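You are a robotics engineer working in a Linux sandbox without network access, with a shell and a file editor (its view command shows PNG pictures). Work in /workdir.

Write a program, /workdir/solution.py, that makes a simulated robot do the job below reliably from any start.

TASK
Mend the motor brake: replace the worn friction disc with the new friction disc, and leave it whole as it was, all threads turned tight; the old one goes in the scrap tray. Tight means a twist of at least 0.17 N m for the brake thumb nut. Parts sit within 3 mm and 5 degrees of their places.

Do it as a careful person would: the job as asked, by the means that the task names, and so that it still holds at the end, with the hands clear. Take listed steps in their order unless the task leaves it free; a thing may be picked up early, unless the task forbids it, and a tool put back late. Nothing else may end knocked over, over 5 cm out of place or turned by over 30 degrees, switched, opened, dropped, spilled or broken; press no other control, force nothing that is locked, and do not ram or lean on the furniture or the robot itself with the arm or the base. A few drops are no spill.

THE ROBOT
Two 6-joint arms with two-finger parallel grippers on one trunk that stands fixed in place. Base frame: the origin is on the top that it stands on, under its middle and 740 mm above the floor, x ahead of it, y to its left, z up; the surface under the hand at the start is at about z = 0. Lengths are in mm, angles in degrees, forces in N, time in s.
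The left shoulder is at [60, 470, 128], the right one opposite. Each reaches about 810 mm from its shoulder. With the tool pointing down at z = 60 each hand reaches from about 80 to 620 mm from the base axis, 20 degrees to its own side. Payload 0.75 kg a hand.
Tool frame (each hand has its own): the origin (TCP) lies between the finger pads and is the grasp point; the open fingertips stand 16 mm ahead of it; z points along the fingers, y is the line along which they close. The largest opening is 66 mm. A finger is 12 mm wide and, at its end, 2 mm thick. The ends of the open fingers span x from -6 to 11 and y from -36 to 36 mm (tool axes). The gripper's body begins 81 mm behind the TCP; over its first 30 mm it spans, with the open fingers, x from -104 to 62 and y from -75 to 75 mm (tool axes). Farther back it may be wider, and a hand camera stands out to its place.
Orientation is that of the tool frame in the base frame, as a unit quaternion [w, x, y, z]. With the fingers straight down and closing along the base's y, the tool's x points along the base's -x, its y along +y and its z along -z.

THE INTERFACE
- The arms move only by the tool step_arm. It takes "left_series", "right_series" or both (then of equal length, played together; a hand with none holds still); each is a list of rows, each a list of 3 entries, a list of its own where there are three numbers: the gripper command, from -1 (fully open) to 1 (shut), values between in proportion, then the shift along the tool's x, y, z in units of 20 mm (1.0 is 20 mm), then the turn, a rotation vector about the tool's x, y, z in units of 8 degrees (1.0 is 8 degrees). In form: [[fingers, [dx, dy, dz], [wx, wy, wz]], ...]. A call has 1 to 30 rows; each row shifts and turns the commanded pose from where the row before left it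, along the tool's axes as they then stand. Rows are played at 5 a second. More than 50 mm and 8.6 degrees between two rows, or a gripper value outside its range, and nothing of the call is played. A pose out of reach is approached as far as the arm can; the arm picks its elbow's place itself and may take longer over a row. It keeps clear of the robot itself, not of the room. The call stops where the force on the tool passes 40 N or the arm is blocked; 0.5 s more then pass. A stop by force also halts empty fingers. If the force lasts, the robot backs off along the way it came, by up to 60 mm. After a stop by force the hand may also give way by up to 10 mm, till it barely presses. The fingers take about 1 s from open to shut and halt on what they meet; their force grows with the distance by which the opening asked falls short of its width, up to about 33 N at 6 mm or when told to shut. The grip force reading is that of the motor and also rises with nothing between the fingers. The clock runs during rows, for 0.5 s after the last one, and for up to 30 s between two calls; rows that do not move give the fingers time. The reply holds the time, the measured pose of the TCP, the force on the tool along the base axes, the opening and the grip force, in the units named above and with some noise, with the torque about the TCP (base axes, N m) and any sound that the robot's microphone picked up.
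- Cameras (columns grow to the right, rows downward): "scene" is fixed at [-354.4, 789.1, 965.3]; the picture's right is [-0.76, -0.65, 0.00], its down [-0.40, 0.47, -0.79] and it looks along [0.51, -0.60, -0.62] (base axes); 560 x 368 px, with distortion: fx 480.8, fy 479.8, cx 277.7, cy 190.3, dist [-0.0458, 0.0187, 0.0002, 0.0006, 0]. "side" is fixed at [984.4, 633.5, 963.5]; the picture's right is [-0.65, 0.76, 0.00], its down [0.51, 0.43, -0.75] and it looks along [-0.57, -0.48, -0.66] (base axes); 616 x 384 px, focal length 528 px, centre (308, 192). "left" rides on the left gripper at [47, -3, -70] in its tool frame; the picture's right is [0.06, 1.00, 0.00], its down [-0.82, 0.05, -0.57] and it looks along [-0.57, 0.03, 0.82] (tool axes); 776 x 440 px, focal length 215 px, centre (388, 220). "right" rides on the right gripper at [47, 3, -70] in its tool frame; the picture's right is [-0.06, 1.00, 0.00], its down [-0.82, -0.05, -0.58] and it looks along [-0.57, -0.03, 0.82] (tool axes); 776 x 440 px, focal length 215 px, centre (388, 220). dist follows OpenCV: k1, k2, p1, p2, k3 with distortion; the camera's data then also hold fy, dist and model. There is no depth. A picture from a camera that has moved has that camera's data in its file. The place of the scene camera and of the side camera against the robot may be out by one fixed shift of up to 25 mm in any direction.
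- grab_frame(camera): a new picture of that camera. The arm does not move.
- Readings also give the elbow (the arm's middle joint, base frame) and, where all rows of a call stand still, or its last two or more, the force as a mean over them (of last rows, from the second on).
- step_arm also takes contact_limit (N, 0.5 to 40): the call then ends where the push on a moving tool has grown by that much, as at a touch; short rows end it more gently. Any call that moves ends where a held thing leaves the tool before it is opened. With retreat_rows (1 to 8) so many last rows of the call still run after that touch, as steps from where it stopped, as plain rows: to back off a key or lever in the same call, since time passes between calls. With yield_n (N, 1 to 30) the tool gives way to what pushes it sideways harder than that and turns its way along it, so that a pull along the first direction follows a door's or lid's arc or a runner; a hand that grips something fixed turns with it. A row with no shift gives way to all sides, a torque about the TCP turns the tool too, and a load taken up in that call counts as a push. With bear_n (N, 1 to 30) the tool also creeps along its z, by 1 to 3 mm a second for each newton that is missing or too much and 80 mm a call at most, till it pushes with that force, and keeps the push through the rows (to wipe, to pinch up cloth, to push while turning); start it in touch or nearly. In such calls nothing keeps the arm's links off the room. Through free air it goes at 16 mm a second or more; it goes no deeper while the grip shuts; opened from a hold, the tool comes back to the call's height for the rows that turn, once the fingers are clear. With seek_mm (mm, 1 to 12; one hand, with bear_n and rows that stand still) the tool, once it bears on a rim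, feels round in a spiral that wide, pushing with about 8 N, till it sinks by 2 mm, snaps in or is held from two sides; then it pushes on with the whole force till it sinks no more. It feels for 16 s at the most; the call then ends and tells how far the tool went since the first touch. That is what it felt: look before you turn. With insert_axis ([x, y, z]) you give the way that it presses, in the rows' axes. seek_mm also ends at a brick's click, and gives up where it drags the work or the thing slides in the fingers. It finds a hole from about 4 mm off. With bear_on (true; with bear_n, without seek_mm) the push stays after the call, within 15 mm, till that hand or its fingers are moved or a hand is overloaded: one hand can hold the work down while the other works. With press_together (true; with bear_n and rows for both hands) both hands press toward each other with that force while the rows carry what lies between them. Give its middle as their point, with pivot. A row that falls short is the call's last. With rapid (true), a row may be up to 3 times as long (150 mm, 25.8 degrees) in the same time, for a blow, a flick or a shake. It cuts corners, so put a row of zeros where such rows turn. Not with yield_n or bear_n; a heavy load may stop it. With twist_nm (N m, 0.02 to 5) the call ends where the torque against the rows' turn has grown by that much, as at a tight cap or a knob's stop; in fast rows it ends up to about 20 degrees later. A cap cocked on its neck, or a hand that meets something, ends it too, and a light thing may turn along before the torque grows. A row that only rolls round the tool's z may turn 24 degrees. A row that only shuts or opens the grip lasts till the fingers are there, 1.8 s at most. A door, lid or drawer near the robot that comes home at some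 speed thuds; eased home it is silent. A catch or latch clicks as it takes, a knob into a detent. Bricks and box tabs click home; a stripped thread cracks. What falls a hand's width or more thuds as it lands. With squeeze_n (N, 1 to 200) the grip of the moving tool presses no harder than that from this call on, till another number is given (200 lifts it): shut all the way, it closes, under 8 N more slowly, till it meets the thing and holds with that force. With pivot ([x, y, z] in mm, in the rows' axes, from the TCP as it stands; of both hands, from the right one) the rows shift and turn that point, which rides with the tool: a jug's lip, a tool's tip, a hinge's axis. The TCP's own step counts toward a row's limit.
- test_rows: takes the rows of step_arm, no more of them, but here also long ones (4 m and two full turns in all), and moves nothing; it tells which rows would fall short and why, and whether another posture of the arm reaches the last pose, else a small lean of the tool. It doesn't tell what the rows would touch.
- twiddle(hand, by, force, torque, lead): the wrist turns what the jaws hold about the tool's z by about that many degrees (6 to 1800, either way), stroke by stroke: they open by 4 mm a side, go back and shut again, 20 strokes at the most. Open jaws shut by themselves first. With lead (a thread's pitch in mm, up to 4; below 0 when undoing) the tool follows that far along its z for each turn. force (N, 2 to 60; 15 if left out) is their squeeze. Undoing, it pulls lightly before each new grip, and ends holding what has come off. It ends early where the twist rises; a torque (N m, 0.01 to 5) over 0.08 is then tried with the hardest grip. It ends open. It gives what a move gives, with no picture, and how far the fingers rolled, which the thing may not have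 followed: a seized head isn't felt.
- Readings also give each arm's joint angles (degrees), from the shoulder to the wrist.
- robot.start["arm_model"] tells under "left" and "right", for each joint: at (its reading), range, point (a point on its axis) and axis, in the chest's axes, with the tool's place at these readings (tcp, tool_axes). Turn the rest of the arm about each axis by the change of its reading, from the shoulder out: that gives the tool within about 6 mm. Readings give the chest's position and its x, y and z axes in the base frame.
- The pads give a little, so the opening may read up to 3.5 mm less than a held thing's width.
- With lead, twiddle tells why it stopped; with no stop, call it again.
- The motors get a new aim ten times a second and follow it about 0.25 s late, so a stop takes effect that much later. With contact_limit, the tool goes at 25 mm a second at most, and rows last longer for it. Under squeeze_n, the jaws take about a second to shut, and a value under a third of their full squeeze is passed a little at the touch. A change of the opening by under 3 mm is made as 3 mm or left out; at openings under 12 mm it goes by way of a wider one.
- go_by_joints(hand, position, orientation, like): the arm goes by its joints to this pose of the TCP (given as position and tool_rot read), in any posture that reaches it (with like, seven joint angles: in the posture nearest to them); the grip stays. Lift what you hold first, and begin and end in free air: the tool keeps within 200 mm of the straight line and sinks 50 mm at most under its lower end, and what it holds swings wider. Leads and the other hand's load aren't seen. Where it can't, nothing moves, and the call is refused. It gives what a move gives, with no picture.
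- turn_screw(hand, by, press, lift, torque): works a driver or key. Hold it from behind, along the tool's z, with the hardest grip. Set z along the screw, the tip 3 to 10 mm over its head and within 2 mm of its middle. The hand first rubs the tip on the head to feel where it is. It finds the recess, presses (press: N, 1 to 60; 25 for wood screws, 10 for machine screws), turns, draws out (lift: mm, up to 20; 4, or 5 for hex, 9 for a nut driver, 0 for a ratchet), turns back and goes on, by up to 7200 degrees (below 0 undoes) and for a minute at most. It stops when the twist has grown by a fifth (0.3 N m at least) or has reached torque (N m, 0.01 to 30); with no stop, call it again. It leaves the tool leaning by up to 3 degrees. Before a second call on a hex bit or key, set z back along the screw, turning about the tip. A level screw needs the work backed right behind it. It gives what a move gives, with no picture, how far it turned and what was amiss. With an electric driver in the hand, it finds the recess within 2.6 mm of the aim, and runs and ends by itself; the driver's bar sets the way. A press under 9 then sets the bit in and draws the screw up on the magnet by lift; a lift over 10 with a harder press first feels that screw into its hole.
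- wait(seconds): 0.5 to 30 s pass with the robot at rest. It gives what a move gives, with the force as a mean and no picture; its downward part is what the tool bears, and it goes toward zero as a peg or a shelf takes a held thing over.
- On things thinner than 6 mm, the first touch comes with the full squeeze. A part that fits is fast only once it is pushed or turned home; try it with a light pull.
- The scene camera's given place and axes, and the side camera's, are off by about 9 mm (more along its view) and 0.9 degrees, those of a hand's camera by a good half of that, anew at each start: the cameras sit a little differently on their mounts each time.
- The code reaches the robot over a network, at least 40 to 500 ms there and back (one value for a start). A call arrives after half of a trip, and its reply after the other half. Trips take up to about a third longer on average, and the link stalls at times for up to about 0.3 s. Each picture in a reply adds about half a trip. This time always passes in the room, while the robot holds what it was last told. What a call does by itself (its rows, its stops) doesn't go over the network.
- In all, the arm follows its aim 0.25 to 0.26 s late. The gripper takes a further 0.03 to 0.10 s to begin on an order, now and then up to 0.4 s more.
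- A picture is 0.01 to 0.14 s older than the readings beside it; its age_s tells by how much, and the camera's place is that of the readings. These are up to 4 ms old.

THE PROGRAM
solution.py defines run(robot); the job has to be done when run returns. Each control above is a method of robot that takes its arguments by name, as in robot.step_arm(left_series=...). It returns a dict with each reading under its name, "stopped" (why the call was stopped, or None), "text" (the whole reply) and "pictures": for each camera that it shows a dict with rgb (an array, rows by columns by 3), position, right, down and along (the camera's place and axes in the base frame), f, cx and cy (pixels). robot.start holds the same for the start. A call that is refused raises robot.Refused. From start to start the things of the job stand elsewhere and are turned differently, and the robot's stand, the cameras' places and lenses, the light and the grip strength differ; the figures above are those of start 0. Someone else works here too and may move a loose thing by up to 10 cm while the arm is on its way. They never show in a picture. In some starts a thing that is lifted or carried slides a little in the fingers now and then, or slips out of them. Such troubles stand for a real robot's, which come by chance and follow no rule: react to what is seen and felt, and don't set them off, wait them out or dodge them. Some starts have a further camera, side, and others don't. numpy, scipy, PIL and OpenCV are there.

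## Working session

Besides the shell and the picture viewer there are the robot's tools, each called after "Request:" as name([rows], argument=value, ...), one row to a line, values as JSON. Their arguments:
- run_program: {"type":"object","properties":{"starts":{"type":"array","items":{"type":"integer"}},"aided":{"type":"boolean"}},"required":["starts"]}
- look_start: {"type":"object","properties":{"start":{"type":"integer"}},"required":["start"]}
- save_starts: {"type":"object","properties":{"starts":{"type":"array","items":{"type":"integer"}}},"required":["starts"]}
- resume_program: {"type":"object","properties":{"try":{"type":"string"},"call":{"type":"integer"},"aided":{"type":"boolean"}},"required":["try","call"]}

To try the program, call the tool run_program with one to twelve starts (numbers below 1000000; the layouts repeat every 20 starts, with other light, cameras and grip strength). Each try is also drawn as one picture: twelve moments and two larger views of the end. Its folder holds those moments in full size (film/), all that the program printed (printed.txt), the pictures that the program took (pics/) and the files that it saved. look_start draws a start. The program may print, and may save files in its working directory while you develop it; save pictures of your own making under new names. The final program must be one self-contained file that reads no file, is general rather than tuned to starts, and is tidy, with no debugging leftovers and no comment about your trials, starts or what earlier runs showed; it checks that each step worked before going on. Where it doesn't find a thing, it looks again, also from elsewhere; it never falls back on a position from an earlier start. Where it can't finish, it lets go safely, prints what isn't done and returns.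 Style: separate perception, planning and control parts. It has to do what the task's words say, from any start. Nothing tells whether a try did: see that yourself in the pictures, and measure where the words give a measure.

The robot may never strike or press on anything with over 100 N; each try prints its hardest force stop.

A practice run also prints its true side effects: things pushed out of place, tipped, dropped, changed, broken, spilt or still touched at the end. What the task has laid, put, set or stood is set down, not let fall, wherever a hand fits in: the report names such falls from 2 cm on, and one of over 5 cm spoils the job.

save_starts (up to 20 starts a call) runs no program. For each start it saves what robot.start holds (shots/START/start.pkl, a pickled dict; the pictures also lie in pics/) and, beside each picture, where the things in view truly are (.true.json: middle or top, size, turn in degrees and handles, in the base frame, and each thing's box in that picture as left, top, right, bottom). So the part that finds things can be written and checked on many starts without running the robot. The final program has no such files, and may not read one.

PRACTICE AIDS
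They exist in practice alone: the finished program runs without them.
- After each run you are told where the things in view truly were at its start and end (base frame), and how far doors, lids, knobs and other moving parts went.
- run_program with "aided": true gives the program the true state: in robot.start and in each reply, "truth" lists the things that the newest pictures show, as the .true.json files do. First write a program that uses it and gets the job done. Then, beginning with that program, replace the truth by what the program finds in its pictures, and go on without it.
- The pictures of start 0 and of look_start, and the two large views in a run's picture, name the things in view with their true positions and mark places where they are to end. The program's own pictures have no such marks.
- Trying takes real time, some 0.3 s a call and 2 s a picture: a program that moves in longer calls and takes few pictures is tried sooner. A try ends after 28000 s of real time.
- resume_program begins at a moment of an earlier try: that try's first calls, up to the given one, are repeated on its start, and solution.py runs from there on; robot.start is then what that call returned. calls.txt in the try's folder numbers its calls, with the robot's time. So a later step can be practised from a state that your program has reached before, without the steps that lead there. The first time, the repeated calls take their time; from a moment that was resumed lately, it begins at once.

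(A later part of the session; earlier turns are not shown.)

```bash
cd /workdir && ls && wc -l src/* && cat mk.sh && cat src/a_geom.py src/b_models.py
```

```text
__pycache__
an1.py
an2.py
an3.py
an4.py
an5.py
ba1.py
ba2.pkl
ba2.py
ba3.py
base_lib.py
ctl.py
ed.py
ev.sh
exp1.py
exp2.py
exp3.py
exp4.py
exp5.py
exp6.py
exp7.py
fing.pkl
fing.py
kin.py
lib.py
mk.sh
mo.py
mont.py
old
pics
res.py
runs
shots
sm.sh
solution.py
src
start0
t_arm.py
t_find.py
t_map.py
t_mount.py
t_nut.py
v
vis.py
  136 src/a_geom.py
  165 src/b_models.py
  187 src/c_scene.py
  256 src/c_see.py
  141 src/d_plan.py
  199 src/e_ctl.py
  527 src/f_job.py
   41 src/x_drop.py
   17 src/x_id.py
   21 src/x_nut.py
   16 src/x_res.py
   49 src/z_dev.py
 1755 total
#!/bin/bash
cd /workdir/src; cat a_geom.py b_models.py c_see.py c_scene.py d_plan.py e_ctl.py f_job.py z_dev.py $@ > ../solution.py; cd ..; python3 -m py_compile solution.py
"""Replace the friction disc of a motor brake with a two-armed robot.

The fan, both thumb nuts, the magnet and the armature are taken off and laid on
free table; the worn disc goes into the scrap tray, and everything is built up
again on the new disc.  All aiming is done by fitting edge models of the brake
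and its parts to the pictures of the hand cameras.

Lengths are in mm, angles in degrees, forces in N, torques in N m; a pose is a
4 x 4 matrix.
"""
from dataclasses import dataclass

import cv2
import numpy as np
from numpy.linalg import inv, norm
from scipy.spatial.transform import Rotation


class Trouble(Exception):
    """A step did not work."""


# ---------------------------------------------------------------------------
# Geometry
# ---------------------------------------------------------------------------

def frame(position, rotation=np.eye(3)):
    pose = np.eye(4)
    pose[:3, :3], pose[:3, 3] = rotation, position
    return pose


def twist(step):
    """The pose for a shift and a rotation vector, given as six numbers."""
    return frame(step[:3], Rotation.from_rotvec(step[3:], degrees=True).as_matrix())


def untwist(pose):
    return np.r_[pose[:3, 3], Rotation.from_matrix(pose[:3, :3]).as_rotvec(degrees=True)]


def upright(x=0., y=0., z=0., yaw=0.):
    return twist(np.array([x, y, z, 0, 0, yaw], float))


def raised(pose, height):
    return upright(z=height) @ pose


def apply(pose, points):
    return points @ pose[:3, :3].T + pose[:3, 3]


def gap(pose, goal):
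    """Shift and turn from a pose to a goal, along the base axes."""
    return np.r_[goal[:3, 3] - pose[:3, 3], untwist(goal @ inv(pose))[3:]]


def between(start, goal, share):
    return start @ twist(share * untwist(inv(start) @ goal))


def bearing(vector):
    return np.degrees(np.arctan2(vector[1], vector[0]))


def yaw_of(pose):
    return bearing(pose[:2, 0])


def lean_of(pose):
    return np.degrees(np.arccos(np.clip(pose[2, 2], -1, 1)))


def wrap(angle, period=360.):
    return (angle + period / 2) % period - period / 2


def levelled(pose):
    return upright(*pose[:3, 3], yaw_of(pose))


def grid(*axes):
    return np.stack(np.meshgrid(*axes, indexing="ij"), -1).reshape(-1, len(axes))


def span(reach, step):
    return np.arange(-(reach // step), reach // step + 1) * step


def spread(*sigmas):
    return np.diag(np.square(sigmas, dtype=float))


class Chain:
    """Kinematics of one arm, from the model that the robot gives."""

    MOVING = [0, 1, 3, 4, 5, 6]

    def __init__(self, start, hand):
        model = start["arm_model"][hand]
        chest = np.array(start["chest position"])
        self.home, self.limits, points, axes = (
            np.array(model[key])[self.MOVING] for key in ("at", "range", "point", "axis"))
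        self.points = points + chest
        self.axes = axes / norm(axes, axis=1, keepdims=True)
        self.tool = frame(chest + model["tcp"], Rotation.from_matrix(np.transpose(model["tool_axes"])).as_matrix())
        self.shoulder = self.points[1]

    def forward(self, joints):
        """The tool's pose, and its change for each degree of each joint."""
        turns = Rotation.from_rotvec(self.axes * (joints - self.home)[:, None], degrees=True).as_matrix()
        pose, axes, points = np.eye(4), [], []
        for turn, axis, point in zip(turns, self.axes, self.points):
            axes.append(pose[:3, :3] @ axis)
            points.append(apply(pose, point))
            pose = pose @ frame(point - turn @ point, turn)
        pose = pose @ self.tool
        return pose, np.c_[np.radians(np.cross(axes, pose[:3, 3] - points)), axes].T

    def pose(self, joints):
        return self.forward(joints)[0]

    def inverse(self, goal, joints, shoulder=True):
        """Joint angles for a pose; without the shoulder, position goes before orientation."""
        weights = np.array([1, 1, 1, .3, .3, .3])
        for _ in range(30):
            pose, jacobian = self.forward(joints)
            jacobian = jacobian * weights[:, None] * (1, shoulder, 1, 1, 1, 1)
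            step = np.linalg.solve(jacobian.T @ jacobian + 1e-6 * np.eye(6), jacobian.T @ (gap(pose, goal) * weights))
            joints = joints + step * min(1, 15 / (abs(step).max() + 1e-9))
            if abs(step).max() < 1e-3:
                break
        return joints


# ---------------------------------------------------------------------------
# Shapes of the brake, its parts and the fingers
# ---------------------------------------------------------------------------

class Solid:
    """An upright convex prism.

    `shows` names the edges that can be seen on it: the front and rear halves
    of its top rim (f, r), its bottom rim (b) and its sides (s).  `shade` is 1
    or -1 where it is always lighter or darker than what surrounds it.  With no
    height it is a mark on another solid and hides nothing.
    """

    def __init__(self, corners, bottom, top, shows="fr", shade=0, samples=1):
        self.corners, self.bottom, self.top = np.array(corners, float), bottom, top
        self.shows, self.shade = shows, shade
        self.sides = np.roll(self.corners, -1, 0) - self.corners
        self.along = self.sides / norm(self.sides, axis=1, keepdims=True)
        self.outward = np.c_[self.along[:, 1], -self.along[:, 0]]
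        self.offsets = (self.outward * self.corners).sum(1)
        self.shares = (np.arange(samples) + .5) / samples

    def moved(self, pose, visible=True):
        corners, lift = self.corners @ pose[:2, :2].T + pose[:2, 3], pose[2, 3]
        return Solid(corners, self.bottom + lift, self.top + lift, self.shows * visible, self.shade, len(self.shares))

    def edges(self, eye):
        """Rows of point, direction and shade; the solid lies left of the direction."""
        front = self.outward @ eye[:2] > self.offsets
        rows = [np.zeros((0, 7))]
        for key, sides, height in (("f", front, self.top), ("r", ~front, self.top), ("b", front, self.bottom + .1)):
            if key in self.shows:
                for share in self.shares:
                    points = (self.corners + share * self.sides)[sides]
                    ones = np.ones(len(points))
                    rows.append(np.c_[points, height * ones, self.along[sides], 0 * ones, self.shade * ones])
        if "s" in self.shows:
            heights = np.arange(self.bottom + 2, self.top - 1, 4)
            for index in np.flatnonzero(front != np.roll(front, 1)):
                way = -1 if front[index] else 1
                rows += [[[*self.corners[index], z, 0, 0, way, self.shade]] for z in heights]
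        return np.vstack(rows)

    def hides(self, eye, points):
        if self.top == self.bottom:
            return np.zeros(len(points), bool)
        normals = np.vstack([np.c_[self.outward, 0 * self.offsets], [[0, 0, 1], [0, 0, -1]]])
        offsets = np.r_[self.offsets - .2, self.top + .05, -self.bottom]
        rates = (points - eye) @ normals.T + 1e-12
        crossings = (offsets - normals @ eye) / rates
        enters = np.where(rates < 0, crossings, -np.inf).max(1)
        leaves = np.where(rates > 0, crossings, np.inf).min(1)
        return (enters < leaves) & (enters < 1) & (leaves > 0)


def polygon(inradius, count, x=0, y=0):
    angles = (np.arange(count) + .5) * 2 * np.pi / count
    return inradius / np.cos(np.pi / count) * np.c_[np.cos(angles), np.sin(angles)] + (x, y)


def cylinder(radius, bottom, top, shows="fr", shade=0, x=0, y=0):
    return Solid(polygon(radius, int(12 + radius), x, y), bottom, top, shows, shade)


def circle(radius, height, shade=0, y=0):
    return cylinder(radius, height + .1, height + .1, shade=shade, y=y)


def block(xs, ys, bottom, top, shows="fr", samples=4):
    (x0, x1), (y0, y1) = sorted(xs), sorted(ys)
    return Solid([(x0, y0), (x1, y0), (x1, y1), (x0, y1)], bottom, top, shows, samples=samples)


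def ears(radius, neck, hole, height, shade):
    return [solid for side in (1, -1) for solid in (
        cylinder(radius, 0, height, y=side * STUD_Y), circle(hole, height, shade, side * STUD_Y),
        block((-neck, neck), (side * 26, side * 36), 0, height))]


STUD_Y, STUD_TOP, SLEEVE_TOP, HUB_TOP, SHAFT_TOP, TRAY_FLOOR = 41., 114., 76., 68., 140., 5.

BRAKE = [
    block((-80, 80), (-80, 80), 0, 7.5, "rb", 24), cylinder(66, 7.5, 16, "rb"), cylinder(52, 16, 44, ""),
    cylinder(55, 44, 52), block((50, 72), (-20, 20), 20, 44), block((-58, -50), (-20, 20), 18, 40, ""),
    cylinder(25, 55, 58), Solid(polygon(9, 6), 58, 66, ""),
    cylinder(7, 66, 121.5, "s"), cylinder(5.9, 121.5, SHAFT_TOP - 1, "rs"), circle(4.8, SHAFT_TOP),
    *(solid for i, j in grid((1, -1), (1, -1)) for solid in (
        cylinder(5.9, 7.5, 8.5, "fr", 1, 68.3 * i, 68.3 * j), cylinder(4.4, 8.5, 12, "", 0, 68.3 * i, 68.3 * j),
        cylinder(4.6, 16, 17, "fr", 1, 41.6 * i, 41.6 * j), cylinder(3.4, 17, 20, "", 0, 41.6 * i, 41.6 * j))),
    *(solid for y in (STUD_Y, -STUD_Y) for solid in (
        cylinder(4.7, 52, SLEEVE_TOP - .7, "rs", y=y), cylinder(3, SLEEVE_TOP - .7, STUD_TOP - .9, "fr", y=y)))]

FAN = [cylinder(52, 0, 3, "rb", 1), cylinder(13, 3, 32, "fr"),
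       *(Solid(apply(upright(yaw=18 + 36 * k), np.array([[34., -1, 0], [52, -1, 0], [52, 1, 0], [34, 1, 0]]))[:, :2],
               3, 15, "") for k in range(10))]
NUT = [cylinder(11.8, 3.3, 14), circle(3.1, 14, -1), cylinder(7, 0, 3.3, "")]
FALLEN_NUT = [cylinder(11.8, 3.3, 14, "frs"), circle(3.1, 14), circle(11.8, 3.1), cylinder(7, 0, 3.3, ""),
              circle(6.8, -.2), circle(3.4, -.2)]
MAGNET = [cylinder(29, 0, 26), circle(24, 26, -1), circle(14, 26, 1), circle(9, 26), *ears(8.5, 6.5, 3.6, 26, 0)]
ARMATURE = [cylinder(29, 0, 8), circle(12.1, 8), *ears(9.5, 7.1, 5.3, 8, 0)]
DISC = [cylinder(26, 0, 9), circle(15.2, 9), Solid(polygon(9.3, 6), 9.1, 9.1, samples=5)]
TRAY = [block((-60, 60), (-80, 80), 35, 35, samples=14)]
TRAY_WALLS = [wall for side in (1, -1) for wall in (
    block((55 * side, 60 * side), (-80, 80), 0, 35), block((-60, 60), (75 * side, 80 * side), 0, 35))]
TRUNK = [cylinder(60, 0, 400), *(cylinder(radius, 0, top, x=60, y=y) for y in (470, -470) for radius, top in ((110, 30), (75, 400)))]

# A nut's pose over the table for each angle by which it may have tipped.
LIES = {0: np.eye(4), 180: twist(np.array([0, 0, 14, 180, 0, 0.])),
        90: twist(np.array([0, 8.6, 12, 90, 0, 0.])), -90: twist(np.array([0, -8.6, 12, -90, 0, 0.]))}

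# Straight edges of the +y finger when fully open, in the tool frame: ends, samples, shade.
FINGER_EDGES = [
    ((6.06, 32.98, 16.73), (0.24, 32.85, 16.40), 6, 1), ((-2.32, 33.12, 14.28), (-24.53, 39.28, -48.02), 30, 1),
    ((8.33, 35.94, 15.24), (16.15, 53.19, -23.56), 20, -1), ((10.83, 39.85, -43.19), (18.33, 40.96, -51.18), 10, 1),
    ((9.46, 39.72, -41.20), (8.21, 38.99, -34.50), 8, -1), ((16.31, 40.85, -54.58), (6.08, 40.76, -54.63), 10, 1)]
FINGER_HULLS = [
    [(8, 33, 16.5), (-1.7, 32.9, 16.5), (8, 35.5, 16.5), (-1.7, 35.5, 16.5), (-28, 40, -58), (10, 38, -43),
     (17, 57, -34), (19, 62, -45), (-28, 60, -58)],
    [(10, 38, -38), (17, 57, -34), (24, 38, -46), (24, 76, -46), (26, 38, -56), (26, 76, -56), (-40, 38, -66),
     (-40, 76, -66), (22, 38, -66), (22, 76, -66)]]
# Points on the outside of that finger, and on the hand's body.
FINGER_POINTS = np.vstack([np.linspace(first, last, 7) for first, last in (
    ((8, 35.5, 16), (19, 62, -45)), ((-2, 35.5, 16), (-28, 60, -58)), ((24, 76, -46), (-40, 76, -66)))])
BODY_POINTS = np.vstack([grid(np.linspace(-104, 62, 8), np.linspace(-75, 75, 7), (-81,)),
                         grid(span(60, 30), span(50, 50), (-140, -200))])
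OPEN = 66.
PINCH = np.array([1.5, 0, 12])   # where the pads hold a part, in the tool frame


@dataclass(eq=False)
class Part:
    """A loose part.  Its frame lies in the middle of its underside."""

    name: str
    solids: list
    seat: np.ndarray     # its pose in the assembled brake
    width: float         # where it is gripped
    pinch: float         # height of that grip
    period: float        # turn after which it fits again; 0 if it is round
    colour: str
    tint: tuple          # radius and height of a ring on it that shows that colour
    edges: tuple = ()    # heights of the edges that its bores pass on the way to the seat
    weight: float = .5
    place: str = "brake"   # or "hand", "table", "tray", "lost"
    lift: float = 0.       # over its seat, while it is on the brake
    pose: np.ndarray = None
    tipped: int = 0        # which of the LIES it has

    @property
    def height(self):
        return max(solid.top for solid in self.solids)

    @property
    def radius(self):
        return max(norm(solid.corners, axis=1).max() for solid in self.solids)

    @property
    def opening(self):
        return min(OPEN, self.width + 14)

    @property
    def ring(self):
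        return np.c_[polygon(self.tint[0], 24), np.full(24, self.tint[1])]
```

```bash
cd /workdir && cat src/c_see.py src/c_scene.py
```

```text
# ---------------------------------------------------------------------------
# Perception
# ---------------------------------------------------------------------------

TABLE_COLOUR = np.array([100., 121., 137.])
COLOURS = {
    "table": lambda r, g, b: (b > 1.22 * r) & (g > 1.1 * r) & (b > 1.04 * g) & (b > 40),
    "green": lambda r, g, b: (g > 1.3 * r) & (g > 1.12 * b) & (g > 20),
    "red": lambda r, g, b: (r > 1.7 * g) & (r > 1.7 * b) & (r > 40),
    "yellow": lambda r, g, b: (r > 1.2 * b) & (g > 1.08 * b) & (.85 * g < r) & (r < 1.7 * g) & (r > 25),
    "white": lambda r, g, b: (np.minimum(r, b) > 110) & (b < 1.15 * r) & (r < 1.25 * b),
    "grey": lambda r, g, b: (b < 1.24 * r) & (r < 1.2 * b) & (g < 1.16 * r),
    "dark": lambda r, g, b: (np.maximum(g, b) < 130) & (b < 1.2 * r + 5) & (r < 1.6 * g + 5),
}
CELL = 4.
MAP_X, MAP_Y = np.arange(-60, 560, CELL), np.arange(-560, 560, CELL)
CELLS, MAP_SHAPE = grid(MAP_X, MAP_Y), (len(MAP_X), len(MAP_Y))


def cell_of(points):
    """Row and column on the table's map of the cells under these points."""
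    cells = np.rint((points[..., :2] - CELLS[0]) / CELL).astype(int)
    return tuple(np.moveaxis(np.clip(cells, 0, np.subtract(MAP_SHAPE, 1)), -1, 0))


@dataclass
class Fit:
    pose: np.ndarray         # of the shape, in the camera's frame
    covariance: np.ndarray   # of a twist of that pose
    quality: float           # share of the edge points that lie on an edge of the picture


class Picture:
    """One picture of a hand camera, and the fitting of shapes to it."""

    def __init__(self, shot, gains=(1, 1, 1)):
        self.image = cv2.GaussianBlur((shot["rgb"] * gains).astype(np.float32), (0, 0), .6)
        self.focal, self.centre = shot["f"], np.array([shot["cx"], shot["cy"]]) - .5
        self.size = np.array(self.image.shape[1::-1])
        self.blind = np.zeros(self.image.shape[:2], np.uint8)

    def project(self, points):
        return points[..., :2] / np.maximum(points[..., 2:], 1) * self.focal + self.centre

    def sample(self, image, pixels):
        pixels = pixels.astype(np.float32)
        return cv2.remap(image, pixels[..., 0], pixels[..., 1], cv2.INTER_CUBIC, borderMode=cv2.BORDER_REPLICATE)

    def lookup(self, image, pixels):
        columns, rows = np.moveaxis(np.clip(np.rint(pixels), 0, self.size - 1).astype(int), -1, 0)
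        return image[rows, columns]

    def clear(self, pixels):
        return ((pixels > 3) & (pixels < self.size - 4)).all(-1) & (self.lookup(self.blind, pixels) == 0)

    def coloured(self, name):
        return COLOURS[name](*np.moveaxis(cv2.GaussianBlur(self.image, (0, 0), 1), -1, 0))

    def blank(self, corners, margin=3):
        """Ignore what lies behind a convex thing with these corners in the camera's frame."""
        hull = cv2.convexHull(np.rint(self.project(corners)).astype(np.int32))
        cv2.fillConvexPoly(self.blind, hull, 1)
        cv2.polylines(self.blind, [hull], True, 1, 2 * margin)

    def blank_fingers(self, mount, opening):
        for side in (1, -1):
            for hull in FINGER_HULLS:
                self.blank(apply(inv(mount), (np.array(hull) + (0, (opening - OPEN) / 2, 0)) * (1, side, 1)), 2)

    def blank_solids(self, solids, pose):
        for solid in solids:
            self.blank(apply(pose, np.array([(*xy, z) for xy in solid.corners for z in (solid.bottom, solid.top)])))

    def edges(self, solids, pose):
        """The edge points of a shape that nothing hides."""
        eye = inv(pose)[:3, 3]
        rows = np.vstack([solid.edges(eye) for solid in solids])
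        for solid in solids:
            rows = rows[~solid.hides(eye, rows[:, :3])]
        return rows

    def trace(self, rows, pose, shifts=np.zeros(3)):
        """Pixels of edge points, and the normals that point out of the shape there."""
        points = apply(pose, rows[:, :3] + shifts)
        pixels = self.project(points)
        along = self.project(points + .01 * rows[:, 3:6] @ pose[:3, :3].T) - pixels
        along /= norm(along, axis=-1, keepdims=True) + 1e-12
        return pixels, np.stack([-along[..., 1], along[..., 0]], -1)

    def scores(self, rows, pose, shifts, blur=1.):
        """How well the edge points lie on edges of the picture after each of these shifts."""
        image = np.log(cv2.GaussianBlur(self.image, (0, 0), blur) + 30)
        slopes = np.stack([cv2.Sobel(image, -1, 1, 0), cv2.Sobel(image, -1, 0, 1)], -1) * blur / 8
        result = []
        for chunk in np.array_split(shifts, 1 + len(shifts) * len(rows) // 200000):
            pixels, normals = self.trace(rows, pose, chunk[:, None])
            slope = self.lookup(slopes, pixels)
            across = np.einsum("...cd,...d->...c", slope, normals)
            power, total = (across ** 2).sum(-1), (slope ** 2).sum((-1, -2))
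            score = (2 * power * (rows[:, 6] * across.sum(-1) <= 0) - total) / (total + .04 ** 2)
            clear = self.clear(pixels)
            result.append((score * clear).sum(1) / np.maximum(clear.sum(1), .6 * len(rows)))
        return np.concatenate(result)

    def nearest_edges(self, pixels, normals, shades, reach):
        """Distance along each normal to the likeliest edge, and that edge's contrast."""
        steps = np.arange(-reach - 1, reach + 1.01, .25)
        line = pixels[:, None] + steps[:, None] * normals[:, None]
        profile = sum(self.sample(self.image, line + k * normals[:, None, ::-1] * (-1, 1)) for k in (-1, 0, 1)) / 3
        slope, steps = profile[:, 4:] - profile[:, :-4], steps[2:-2]
        contrast = norm(slope, axis=2) * (shades[:, None] * slope.sum(2) <= 0)
        before, here, after = contrast[:, :-2], contrast[:, 1:-1], contrast[:, 2:]
        merit = (here >= before) * (here > after) * here / (here + 40) * np.exp(-1.4 * (steps[1:-1] / reach) ** 2)
        best = np.arange(len(merit)), merit.argmax(1)
        bend = np.minimum(before - 2 * here + after, -1e-6)[best]
        distance = steps[1:-1][best[1]] + .25 * np.clip(.5 * (before - after)[best] / bend, -1, 1)
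        return distance, here[best] * (merit[best] > 0)

    def fit(self, shape, pose, covariance, reaches=(5, 4, 3, 3, 2, 2), start=None):
        """Fit a shape (solids, or fixed edge rows) that is expected at `pose` within `covariance`."""
        expected, prior = pose, inv(covariance)
        pose = pose if start is None else start
        for reach in reaches:
            rows = self.edges(shape, pose) if isinstance(shape, list) else shape
            pixels, normals = self.trace(rows, pose)
            clear = self.clear(pixels)
            if clear.sum() < 12:
                return Fit(expected, covariance, 0.)
            points, pixels, normals = rows[clear, :3], pixels[clear], normals[clear]
            distance, contrast = self.nearest_edges(pixels, normals, rows[clear, 6], reach)
            found = pixels + distance[:, None] * normals
            for _ in range(3):
                seen = apply(pose, points)
                misfit = ((self.project(seen) - found) * normals).sum(1)
                rate = np.c_[normals, -(normals * seen[:, :2]).sum(1) / seen[:, 2]] * self.focal / seen[:, 2:]
                rate = rate @ pose[:3, :3]
                jacobian = np.c_[rate, np.radians(np.cross(points, rate))]
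                weights = contrast ** 2 / (contrast ** 2 + 150) / (1 + (4 * misfit / reach) ** 2) / .8 ** 2
                information = jacobian.T @ (jacobian * weights[:, None]) + prior
                pull = jacobian.T @ (weights * misfit) + prior @ untwist(inv(expected) @ pose)
                pose = pose @ twist(-np.linalg.solve(information, pull))
        return Fit(pose, inv(information), float(np.mean((abs(misfit) < .8) & (contrast > 6))))

    def search(self, solids, pose, covariance, shifts, yaws=(0,), lie=np.eye(4)):
        """Try a shape at these level shifts and turns; return fits of the best, the best first."""
        shifts, yaws, scores = np.c_[shifts, np.zeros(len(shifts))], np.array(yaws), []
        for yaw in yaws:
            turn = upright(yaw=yaw) @ lie
            rows = self.edges(solids, pose @ turn)
            scores.append(self.scores(rows[::1 + len(rows) // 160], pose @ turn, shifts @ turn[:3, :3], 1.6))
        scores, fits = np.array(scores), []
        while len(fits) < 4 and scores.max() > -9:
            turn, shift = np.unravel_index(scores.argmax(), scores.shape)
            near = norm(shifts - shifts[shift], axis=1) < 10 * norm(pose[:3, 3]) / self.focal
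            scores[np.ix_(abs(yaws - yaws[turn]) < 25, near)] = -9
            start = pose @ upright(*shifts[shift], yaws[turn]) @ lie
            fits.append(self.fit(solids, start, covariance, (7, 6, 5, 4, 3, 3, 2, 2)))
        return sorted(fits, key=lambda fit: -fit.quality)

    def around(self, pose, reach):
        """Shifts within `reach` that are fine enough for a search at this distance."""
        steps = span(reach, 2.5 * norm(pose[:3, 3]) / self.focal)
        return grid(steps, steps)

    def share_of(self, colour, points):
        """The share of these points of the camera's frame that show a colour."""
        pixels = self.project(points)
        pixels = pixels[self.clear(pixels)]
        return self.lookup(self.coloured(colour), pixels).mean() if len(pixels) else 0.

    def map_of(self, colour, camera, height):
        """Which cells of the table's map show a colour (or, with None, anything), taken to lie at this height."""
        pixels = self.project(apply(inv(camera), np.c_[CELLS, np.full(len(CELLS), height)]))
        shown = self.clear(pixels) & (colour is None or self.lookup(self.coloured(colour), pixels))
        return shown.reshape(MAP_SHAPE)

    def white_balance(self):
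        """Gains that give the table, which fills most of the view, its usual colour."""
        colours = self.image[self.blind == 0]
        bluish = colours[(colours[:, 2] > 1.08 * colours[:, 0]) & (colours[:, 2] > 50)]
        gains = TABLE_COLOUR / np.median(bluish, 0)
        return gains / gains.mean()


def camera_pose(shot):
    axes = Rotation.from_matrix(np.transpose([shot["right"], shot["down"], shot["along"]]))
    return frame(shot["position"], axes.as_matrix())


def middle_of_patch(cells, size):
    """The middle of the densest patch of about this size on a map, or None."""
    density = cv2.GaussianBlur(cells.astype(np.float32), (0, 0), size / 3 / CELL, borderType=cv2.BORDER_CONSTANT)
    return CELLS[density.argmax()] if density.max() > .15 else None


def find_mount(picture, nominal):
    """The camera's true pose in the tool frame, from the outline of the open fingers."""
    rows = []
    for side in (1, -1):
        for first, last, count, shade in FINGER_EDGES:
            points = np.linspace(first, last, count) * (1, side, 1)
            rows += [[*point, *(points[1] - points[0]), -shade * side] for point in points]
    rows, pose = np.array(rows), inv(nominal)
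    shifts = grid(span(14, 2), span(9, 1.5), span(20, 2))
    best = shifts[np.argsort(-picture.scores(rows, pose, shifts, 2.5))[:12]]
    fits = [picture.fit(rows, pose, spread(8, 8, 8, .5, .5, .5), (8, 6, 4, 3, 2, 2), pose @ frame(shift))
            for shift in best]
    fit = max(fits, key=lambda fit: fit.quality)
    return inv(fit.pose), fit.quality


class Alignment:
    """Kalman filter for the zero errors of both arms' joints and for the brake's place."""

    ZERO_ERRORS = (.7, 1.2, 1.5, 2.5, 2.5, 2.5)
    DRIFT = np.array([.4, .6, .7, 1, 1, 1])
    SLOTS = {"left": slice(0, 6), "right": slice(6, 12)}

    def __init__(self):
        self.state = np.zeros(15)
        self.covariance = spread(*self.ZERO_ERRORS, *self.ZERO_ERRORS, 50, 50, 20)

    @property
    def brake(self):
        return upright(*self.state[12:14], 0, self.state[14])

    def offsets(self, hand):
        return self.state[self.SLOTS[hand]]

    def loosen(self, hand, degrees):
        self.covariance[self.SLOTS[hand], self.SLOTS[hand]] += spread(*self.DRIFT * degrees)

    def expect(self, arm, state=None):
        """The brake's pose in an arm's camera."""
        state = self.state if state is None else state
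        camera = arm.chain.pose(arm.joints + state[self.SLOTS[arm.hand]]) @ arm.mount
        return inv(camera) @ upright(*state[12:14], 0, state[14])

    def rates(self, arm, state):
        back = inv(self.expect(arm, state))
        return np.transpose([untwist(back @ self.expect(arm, state + 1e-3 * unit)) * 1e3 for unit in np.eye(15)])

    def doubt(self, arm):
        rates = self.rates(arm, self.state)
        return rates @ self.covariance @ rates.T + spread(.3, .3, .5, .06, .06, .06)

    def update(self, arm, fit):
        state = self.state
        for _ in range(3):
            rates = self.rates(arm, state)
            noise = fit.covariance + spread(.1, .1, .2, .03, .03, .03)
            gain = self.covariance @ rates.T @ inv(rates @ self.covariance @ rates.T + noise)
            state = self.state + gain @ (untwist(inv(self.expect(arm, state)) @ fit.pose) + rates @ (state - self.state))
        self.state, self.covariance = state, self.covariance - gain @ rates @ self.covariance


class Scene:
    """What is known of the brake, the loose parts, the tray and the free table."""

    def __init__(self):
        self.alignment = Alignment()
        self.fan = Part("fan", FAN, upright(z=122), 26, 18, 0, "white", (24, 3), (SHAFT_TOP,))
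        self.nuts = [Part(f"{side} thumb nut", NUT, upright(y=y, z=102), 24, 8.5, 0, "yellow", (7.5, 14), (STUD_TOP,))
                     for side, y in (("left", STUD_Y), ("right", -STUD_Y))]
        self.magnet = Part("magnet", MAGNET, upright(z=76), 58, 14, 180, "yellow", (26.5, 26), (SHAFT_TOP, STUD_TOP), 4.5)
        self.armature = Part("armature", ARMATURE, upright(z=67), 58, 5.5, 180, "grey", (21, 8), (STUD_TOP, SLEEVE_TOP), 1.5)
        self.worn = Part("worn disc", DISC, upright(z=58), 52, 5.5, 60, "dark", (21, 9))
        self.new = Part("new disc", DISC, upright(z=58), 52, 5.5, 60, "yellow", (21, 9), (SHAFT_TOP, HUB_TOP), place="lost")
        self.parts = [self.fan, *self.nuts, self.magnet, self.armature, self.worn, self.new]
        self.tray = None
        self.table = {hand: np.zeros(MAP_SHAPE, bool) for hand in ("left", "right")}   # cells that were last seen bare
        self.covered = np.ones(MAP_SHAPE, bool)   # cells that were never seen bare

    @property
    def brake(self):
        return self.alignment.brake

    @property
    def clear(self):
        """The height at which things pass over the brake."""
        return SHAFT_TOP + 16 + 12 * (self.fan.place == "brake")

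    @property
    def tall(self):
        """Cells under or behind things so tall that they hide the table up to the map's far edge."""
        covered = self.covered & (abs(CELLS - self.brake[:2, 3]).max(1) > 92).reshape(MAP_SHAPE)
        covered = cv2.morphologyEx(covered.astype(np.uint8), cv2.MORPH_OPEN, np.ones((5, 5)))
        patches = cv2.connectedComponents(covered)[1]
        return (patches > 0) & np.isin(patches, patches[-1])

    def brake_solids(self, with_parts=True, but=None):
        return BRAKE + [solid.moved(raised(part.seat, part.lift), with_parts)
                        for part in self.parts if part.place == "brake" and part is not but for solid in part.solids]

    def pose_of(self, part):
        return raised(self.brake @ part.seat, part.lift) if part.place == "brake" else part.pose

    def over_seat(self, part, pose):
        return bool(norm(gap(self.brake @ part.seat, pose)[:2]) < 4)

    def in_tray(self, part):
        return part.place in ("table", "tray") and (abs(inv(self.tray) @ part.pose)[:3, 3] < (45, 65, 10)).all()

    def lying(self, but):
        """The other parts that lie about."""
        return [part for part in self.parts if part.place in ("table", "tray") and part is not but]

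    def heights(self, but, margin=4):
        """A map of how high things stand, with a margin round them."""
        things = [(self.brake, self.brake_solids(but=but)), (self.tray, TRAY_WALLS), (np.eye(4), TRUNK)]
        things += [(part.pose, part.solids) for part in self.lying(but)]
        heights = np.zeros(MAP_SHAPE, np.float32)
        for solid in sorted((solid.moved(pose) for pose, solids in things for solid in solids), key=lambda s: s.top):
            cv2.fillConvexPoly(heights, np.int32(cell_of(solid.corners)[::-1]).T.copy(), float(solid.top))
        size = 1 + 2 * round(margin / CELL)
        heights = cv2.dilate(heights, cv2.getStructuringElement(cv2.MORPH_ELLIPSE, (size, size)))
        return np.maximum(heights, 300 * self.tall)

    def find_brake(self, arm, picture):
        """Look for the brake all over the picture."""
        middle = middle_of_patch(picture.map_of("green", arm.camera, 30) & (abs(MAP_Y) < 300), 120)
        if middle is None:
            return False
        known = self.alignment.covariance[14, 14] < 100
        expected = inv(arm.camera) @ upright(*middle, 0, self.alignment.state[14])
        fit = picture.search(self.brake_solids(), expected, spread(15, 15, 15, 3, 3, 5), picture.around(expected, 64),
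                             span(8, 4) if known else np.arange(-90, 90, 10))[0]
        note('brake',arm.hand,middle,fit.quality);show(self.brake_solids(),fit.pose,picture)#DEV
        if fit.quality < .6:
            return False
        if not known:
            pose = arm.camera @ fit.pose
            self.alignment.state[12:] = *pose[:2, 3], yaw_of(pose)
        self.alignment.update(arm, fit)
        return True

    def see_brake(self, arm, picture):
        """Set an arm's alignment right by a picture of the brake."""
        self.alignment.loosen(arm.hand, .04 + min(.3, arm.travelled / 1500))
        arm.travelled = 0.
        solids, expected, doubt = self.brake_solids(not arm.held), self.alignment.expect(arm), self.alignment.doubt(arm)
        fit = picture.fit(solids, expected, doubt)
        if fit.quality < .7:
            fit = max(fit, *picture.search(solids, expected, doubt, picture.around(expected, 24)), key=lambda f: f.quality)
        before=arm.tool;show(solids,fit.pose,picture)#DEV
        if fit.quality > .55:
            self.alignment.update(arm, fit)
        note('look',arm.hand,fit.quality,gap(before,arm.tool),'off',self.alignment.offsets(arm.hand),self.alignment.state[12:])#DEV
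        return fit.quality > .55

    def see_held(self, arm, picture):
        """Measure how the part sits in the fingers, and blank it in the picture."""
        solids, expected = arm.held.solids, inv(arm.mount) @ arm.hold
        fit = picture.fit(solids, expected, spread(2, 2, 3, 1.5, 1.5, 3), (9, 7, 5, 4, 3, 2, 2))
        if fit.quality < .65:
            starts = [expected @ twist(np.array([0, 0, drop, 0, 0, 0.])) for drop in (-6, -3, 3)]
            starts += [inv(arm.mount) @ frame(PINCH) @ twist(np.array([x, 0, 0, 0, swing, 0.])) @ frame(-PINCH) @ arm.hold
                       for x, swing in ((0, -12), (0, 12), (-4, 0), (4, 0))]
            others = [picture.fit(solids, start, spread(2, 2, 3, 4, 4, 4), (9, 7, 5, 4, 3, 2, 2)) for start in starts]
            fit = max(fit, *(other for other in others if other.quality > fit.quality + .1), fit, key=lambda f: f.quality)
        note('held',arm.held.name,fit.quality,gap(arm.hold,arm.mount@fit.pose));show(solids,fit.pose,picture)#DEV
        if fit.quality > .5:
            arm.hold = arm.mount @ fit.pose
        picture.blank_solids(solids, inv(arm.mount) @ arm.hold)

    def match(self, arm, picture, part, pose, shifts, yaws):
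        """The best fit of a part at these shifts and turns from a pose: its quality, pose and lie."""
        best = 0., None, 0
        for tipped in LIES if part in self.nuts else (0,):
            solids, doubt = (FALLEN_NUT, spread(4, 4, 4, 2, 2, 2)) if tipped else (part.solids, spread(6, 6, 4, .6, .6, 8))
            turns = np.arange(-90, 90, 15) if tipped % 180 else yaws
            for fit in picture.search(solids, inv(arm.camera) @ pose, doubt, shifts, turns, LIES[tipped]):
                if .3 < fit.quality < .7 and not tipped:
                    leaning = picture.fit(solids, fit.pose, spread(6, 6, 6, 10, 10, 8), (9, 8, 7, 6, 5, 4, 3, 2, 2))
                    fit = leaning if leaning.quality > fit.quality + .15 else fit
                share = picture.share_of(part.colour, apply(fit.pose, part.ring))
                found = arm.camera @ fit.pose @ inv(LIES[tipped])
                if fit.quality>.45:note('  match',part.name,tipped,fit.quality,share,gap(pose,found));show(solids,fit.pose,picture)#DEV
                apart = all(norm(gap(other.pose, found)[:2]) > 15 for other in self.lying(part))
                if fit.quality > best[0] and share > .6 and apart:
                    best = fit.quality, found if lean_of(found) > 4 and not tipped else levelled(found), tipped
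        note('match',part.name,best[0],best[2],best[1] is not None and untwist(best[1]))#DEV
        return best

    def see_part(self, arm, picture, part, reach):
        """Find a part near to where it is thought to lie."""
        yaws = span(30, 10) if part.period and reach > 10 else (0,)
        quality, *found = self.match(arm, picture, part, part.pose, picture.around(inv(arm.camera) @ part.pose, reach), yaws)
        if quality > .56:
            part.pose, part.tipped = found
        return quality > .56

    def find_part(self, arm, picture, part):
        """Look for a part all over the table."""
        picture.blank_solids(self.brake_solids()[2:], inv(arm.camera) @ self.brake)
        for other in self.lying(part):
            picture.blank_solids(other.solids, inv(arm.camera) @ other.pose)
        floor = 6. if part is self.new else 2.
        cells = (picture.map_of(part.colour, arm.camera, floor + part.tint[1]) & ~self.tall).astype(np.float32)
        ring = cv2.circle(np.zeros((21, 21), np.float32), (10, 10), round(part.tint[0] / CELL), 1.)
        likely = cv2.filter2D(cells, -1, ring / ring.sum(), borderType=cv2.BORDER_CONSTANT) > .4
        _, patches, sizes, _ = cv2.connectedComponentsWithStats(likely.astype(np.uint8))
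        matches = [(.6, None, 0)]
        for index in 1 + np.argsort(abs(np.log(sizes[1:, 4] * CELL ** 2 / (3 * part.tint[0] ** 2))))[:6]:
            places = CELLS[patches.ravel() == index]
            middle, yaws = places.mean(0), np.arange(0, part.period or 1, 12)
            matches.append(self.match(arm, picture, part, upright(*middle, floor), places - middle, yaws))
        _, pose, tipped = max(matches, key=lambda match: match[0])
        if pose is not None:
            part.place, part.pose, part.tipped = "table", pose, tipped
        return pose is not None

    def see_on_brake(self, arm, picture, part, heights):
        """Fit a part at these heights over its seat; return the best height, or None."""
        brake, best = self.alignment.expect(arm), (.55, None)
        others = self.brake_solids(False, part)
        for height in heights:
            pose = raised(part.seat, height)
            rows = picture.edges(part.solids + [solid.moved(inv(pose), False) for solid in others], brake @ pose)
            fit = picture.fit(rows, brake @ pose, spread(.5, .5, 3, .7, .7, 2))
            if fit.quality > best[0] and picture.share_of(part.colour, apply(fit.pose, part.ring)) > .3:
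                best = fit.quality, (inv(brake) @ fit.pose)[2, 3] - part.seat[2, 3]
            note('on brake',part.name,height,fit.quality,picture.share_of(part.colour, apply(fit.pose, part.ring)),gap(part.seat,inv(brake)@fit.pose))#DEV
        return best[1]

    def find_tray(self, arm, picture):
        middle = middle_of_patch(picture.map_of("red", arm.camera, 25) & (MAP_X < 480)[:, None], 150)
        if middle is None:
            return False
        expected = inv(arm.camera) @ upright(*middle)
        fit = picture.search(TRAY, expected, spread(8, 8, 5, 1, 1, 6), picture.around(expected, 50), np.arange(-90, 90, 10))[0]
        pose = arm.camera @ fit.pose
        note('tray',middle,fit.quality,pose[:3,3],yaw_of(pose));show(TRAY,fit.pose,picture)#DEV
        if fit.quality > .5:
            self.tray = upright(*pose[:2, 3], TRAY_FLOOR, yaw_of(pose))
        return fit.quality > .5

    def see_table(self, arm, picture):
        shown, bare = picture.map_of(None, arm.camera, 0), picture.map_of("table", arm.camera, 0)
        self.table[arm.hand][shown] = bare[shown]
        self.covered &= cv2.medianBlur(bare.astype(np.uint8), 3) == 0
```

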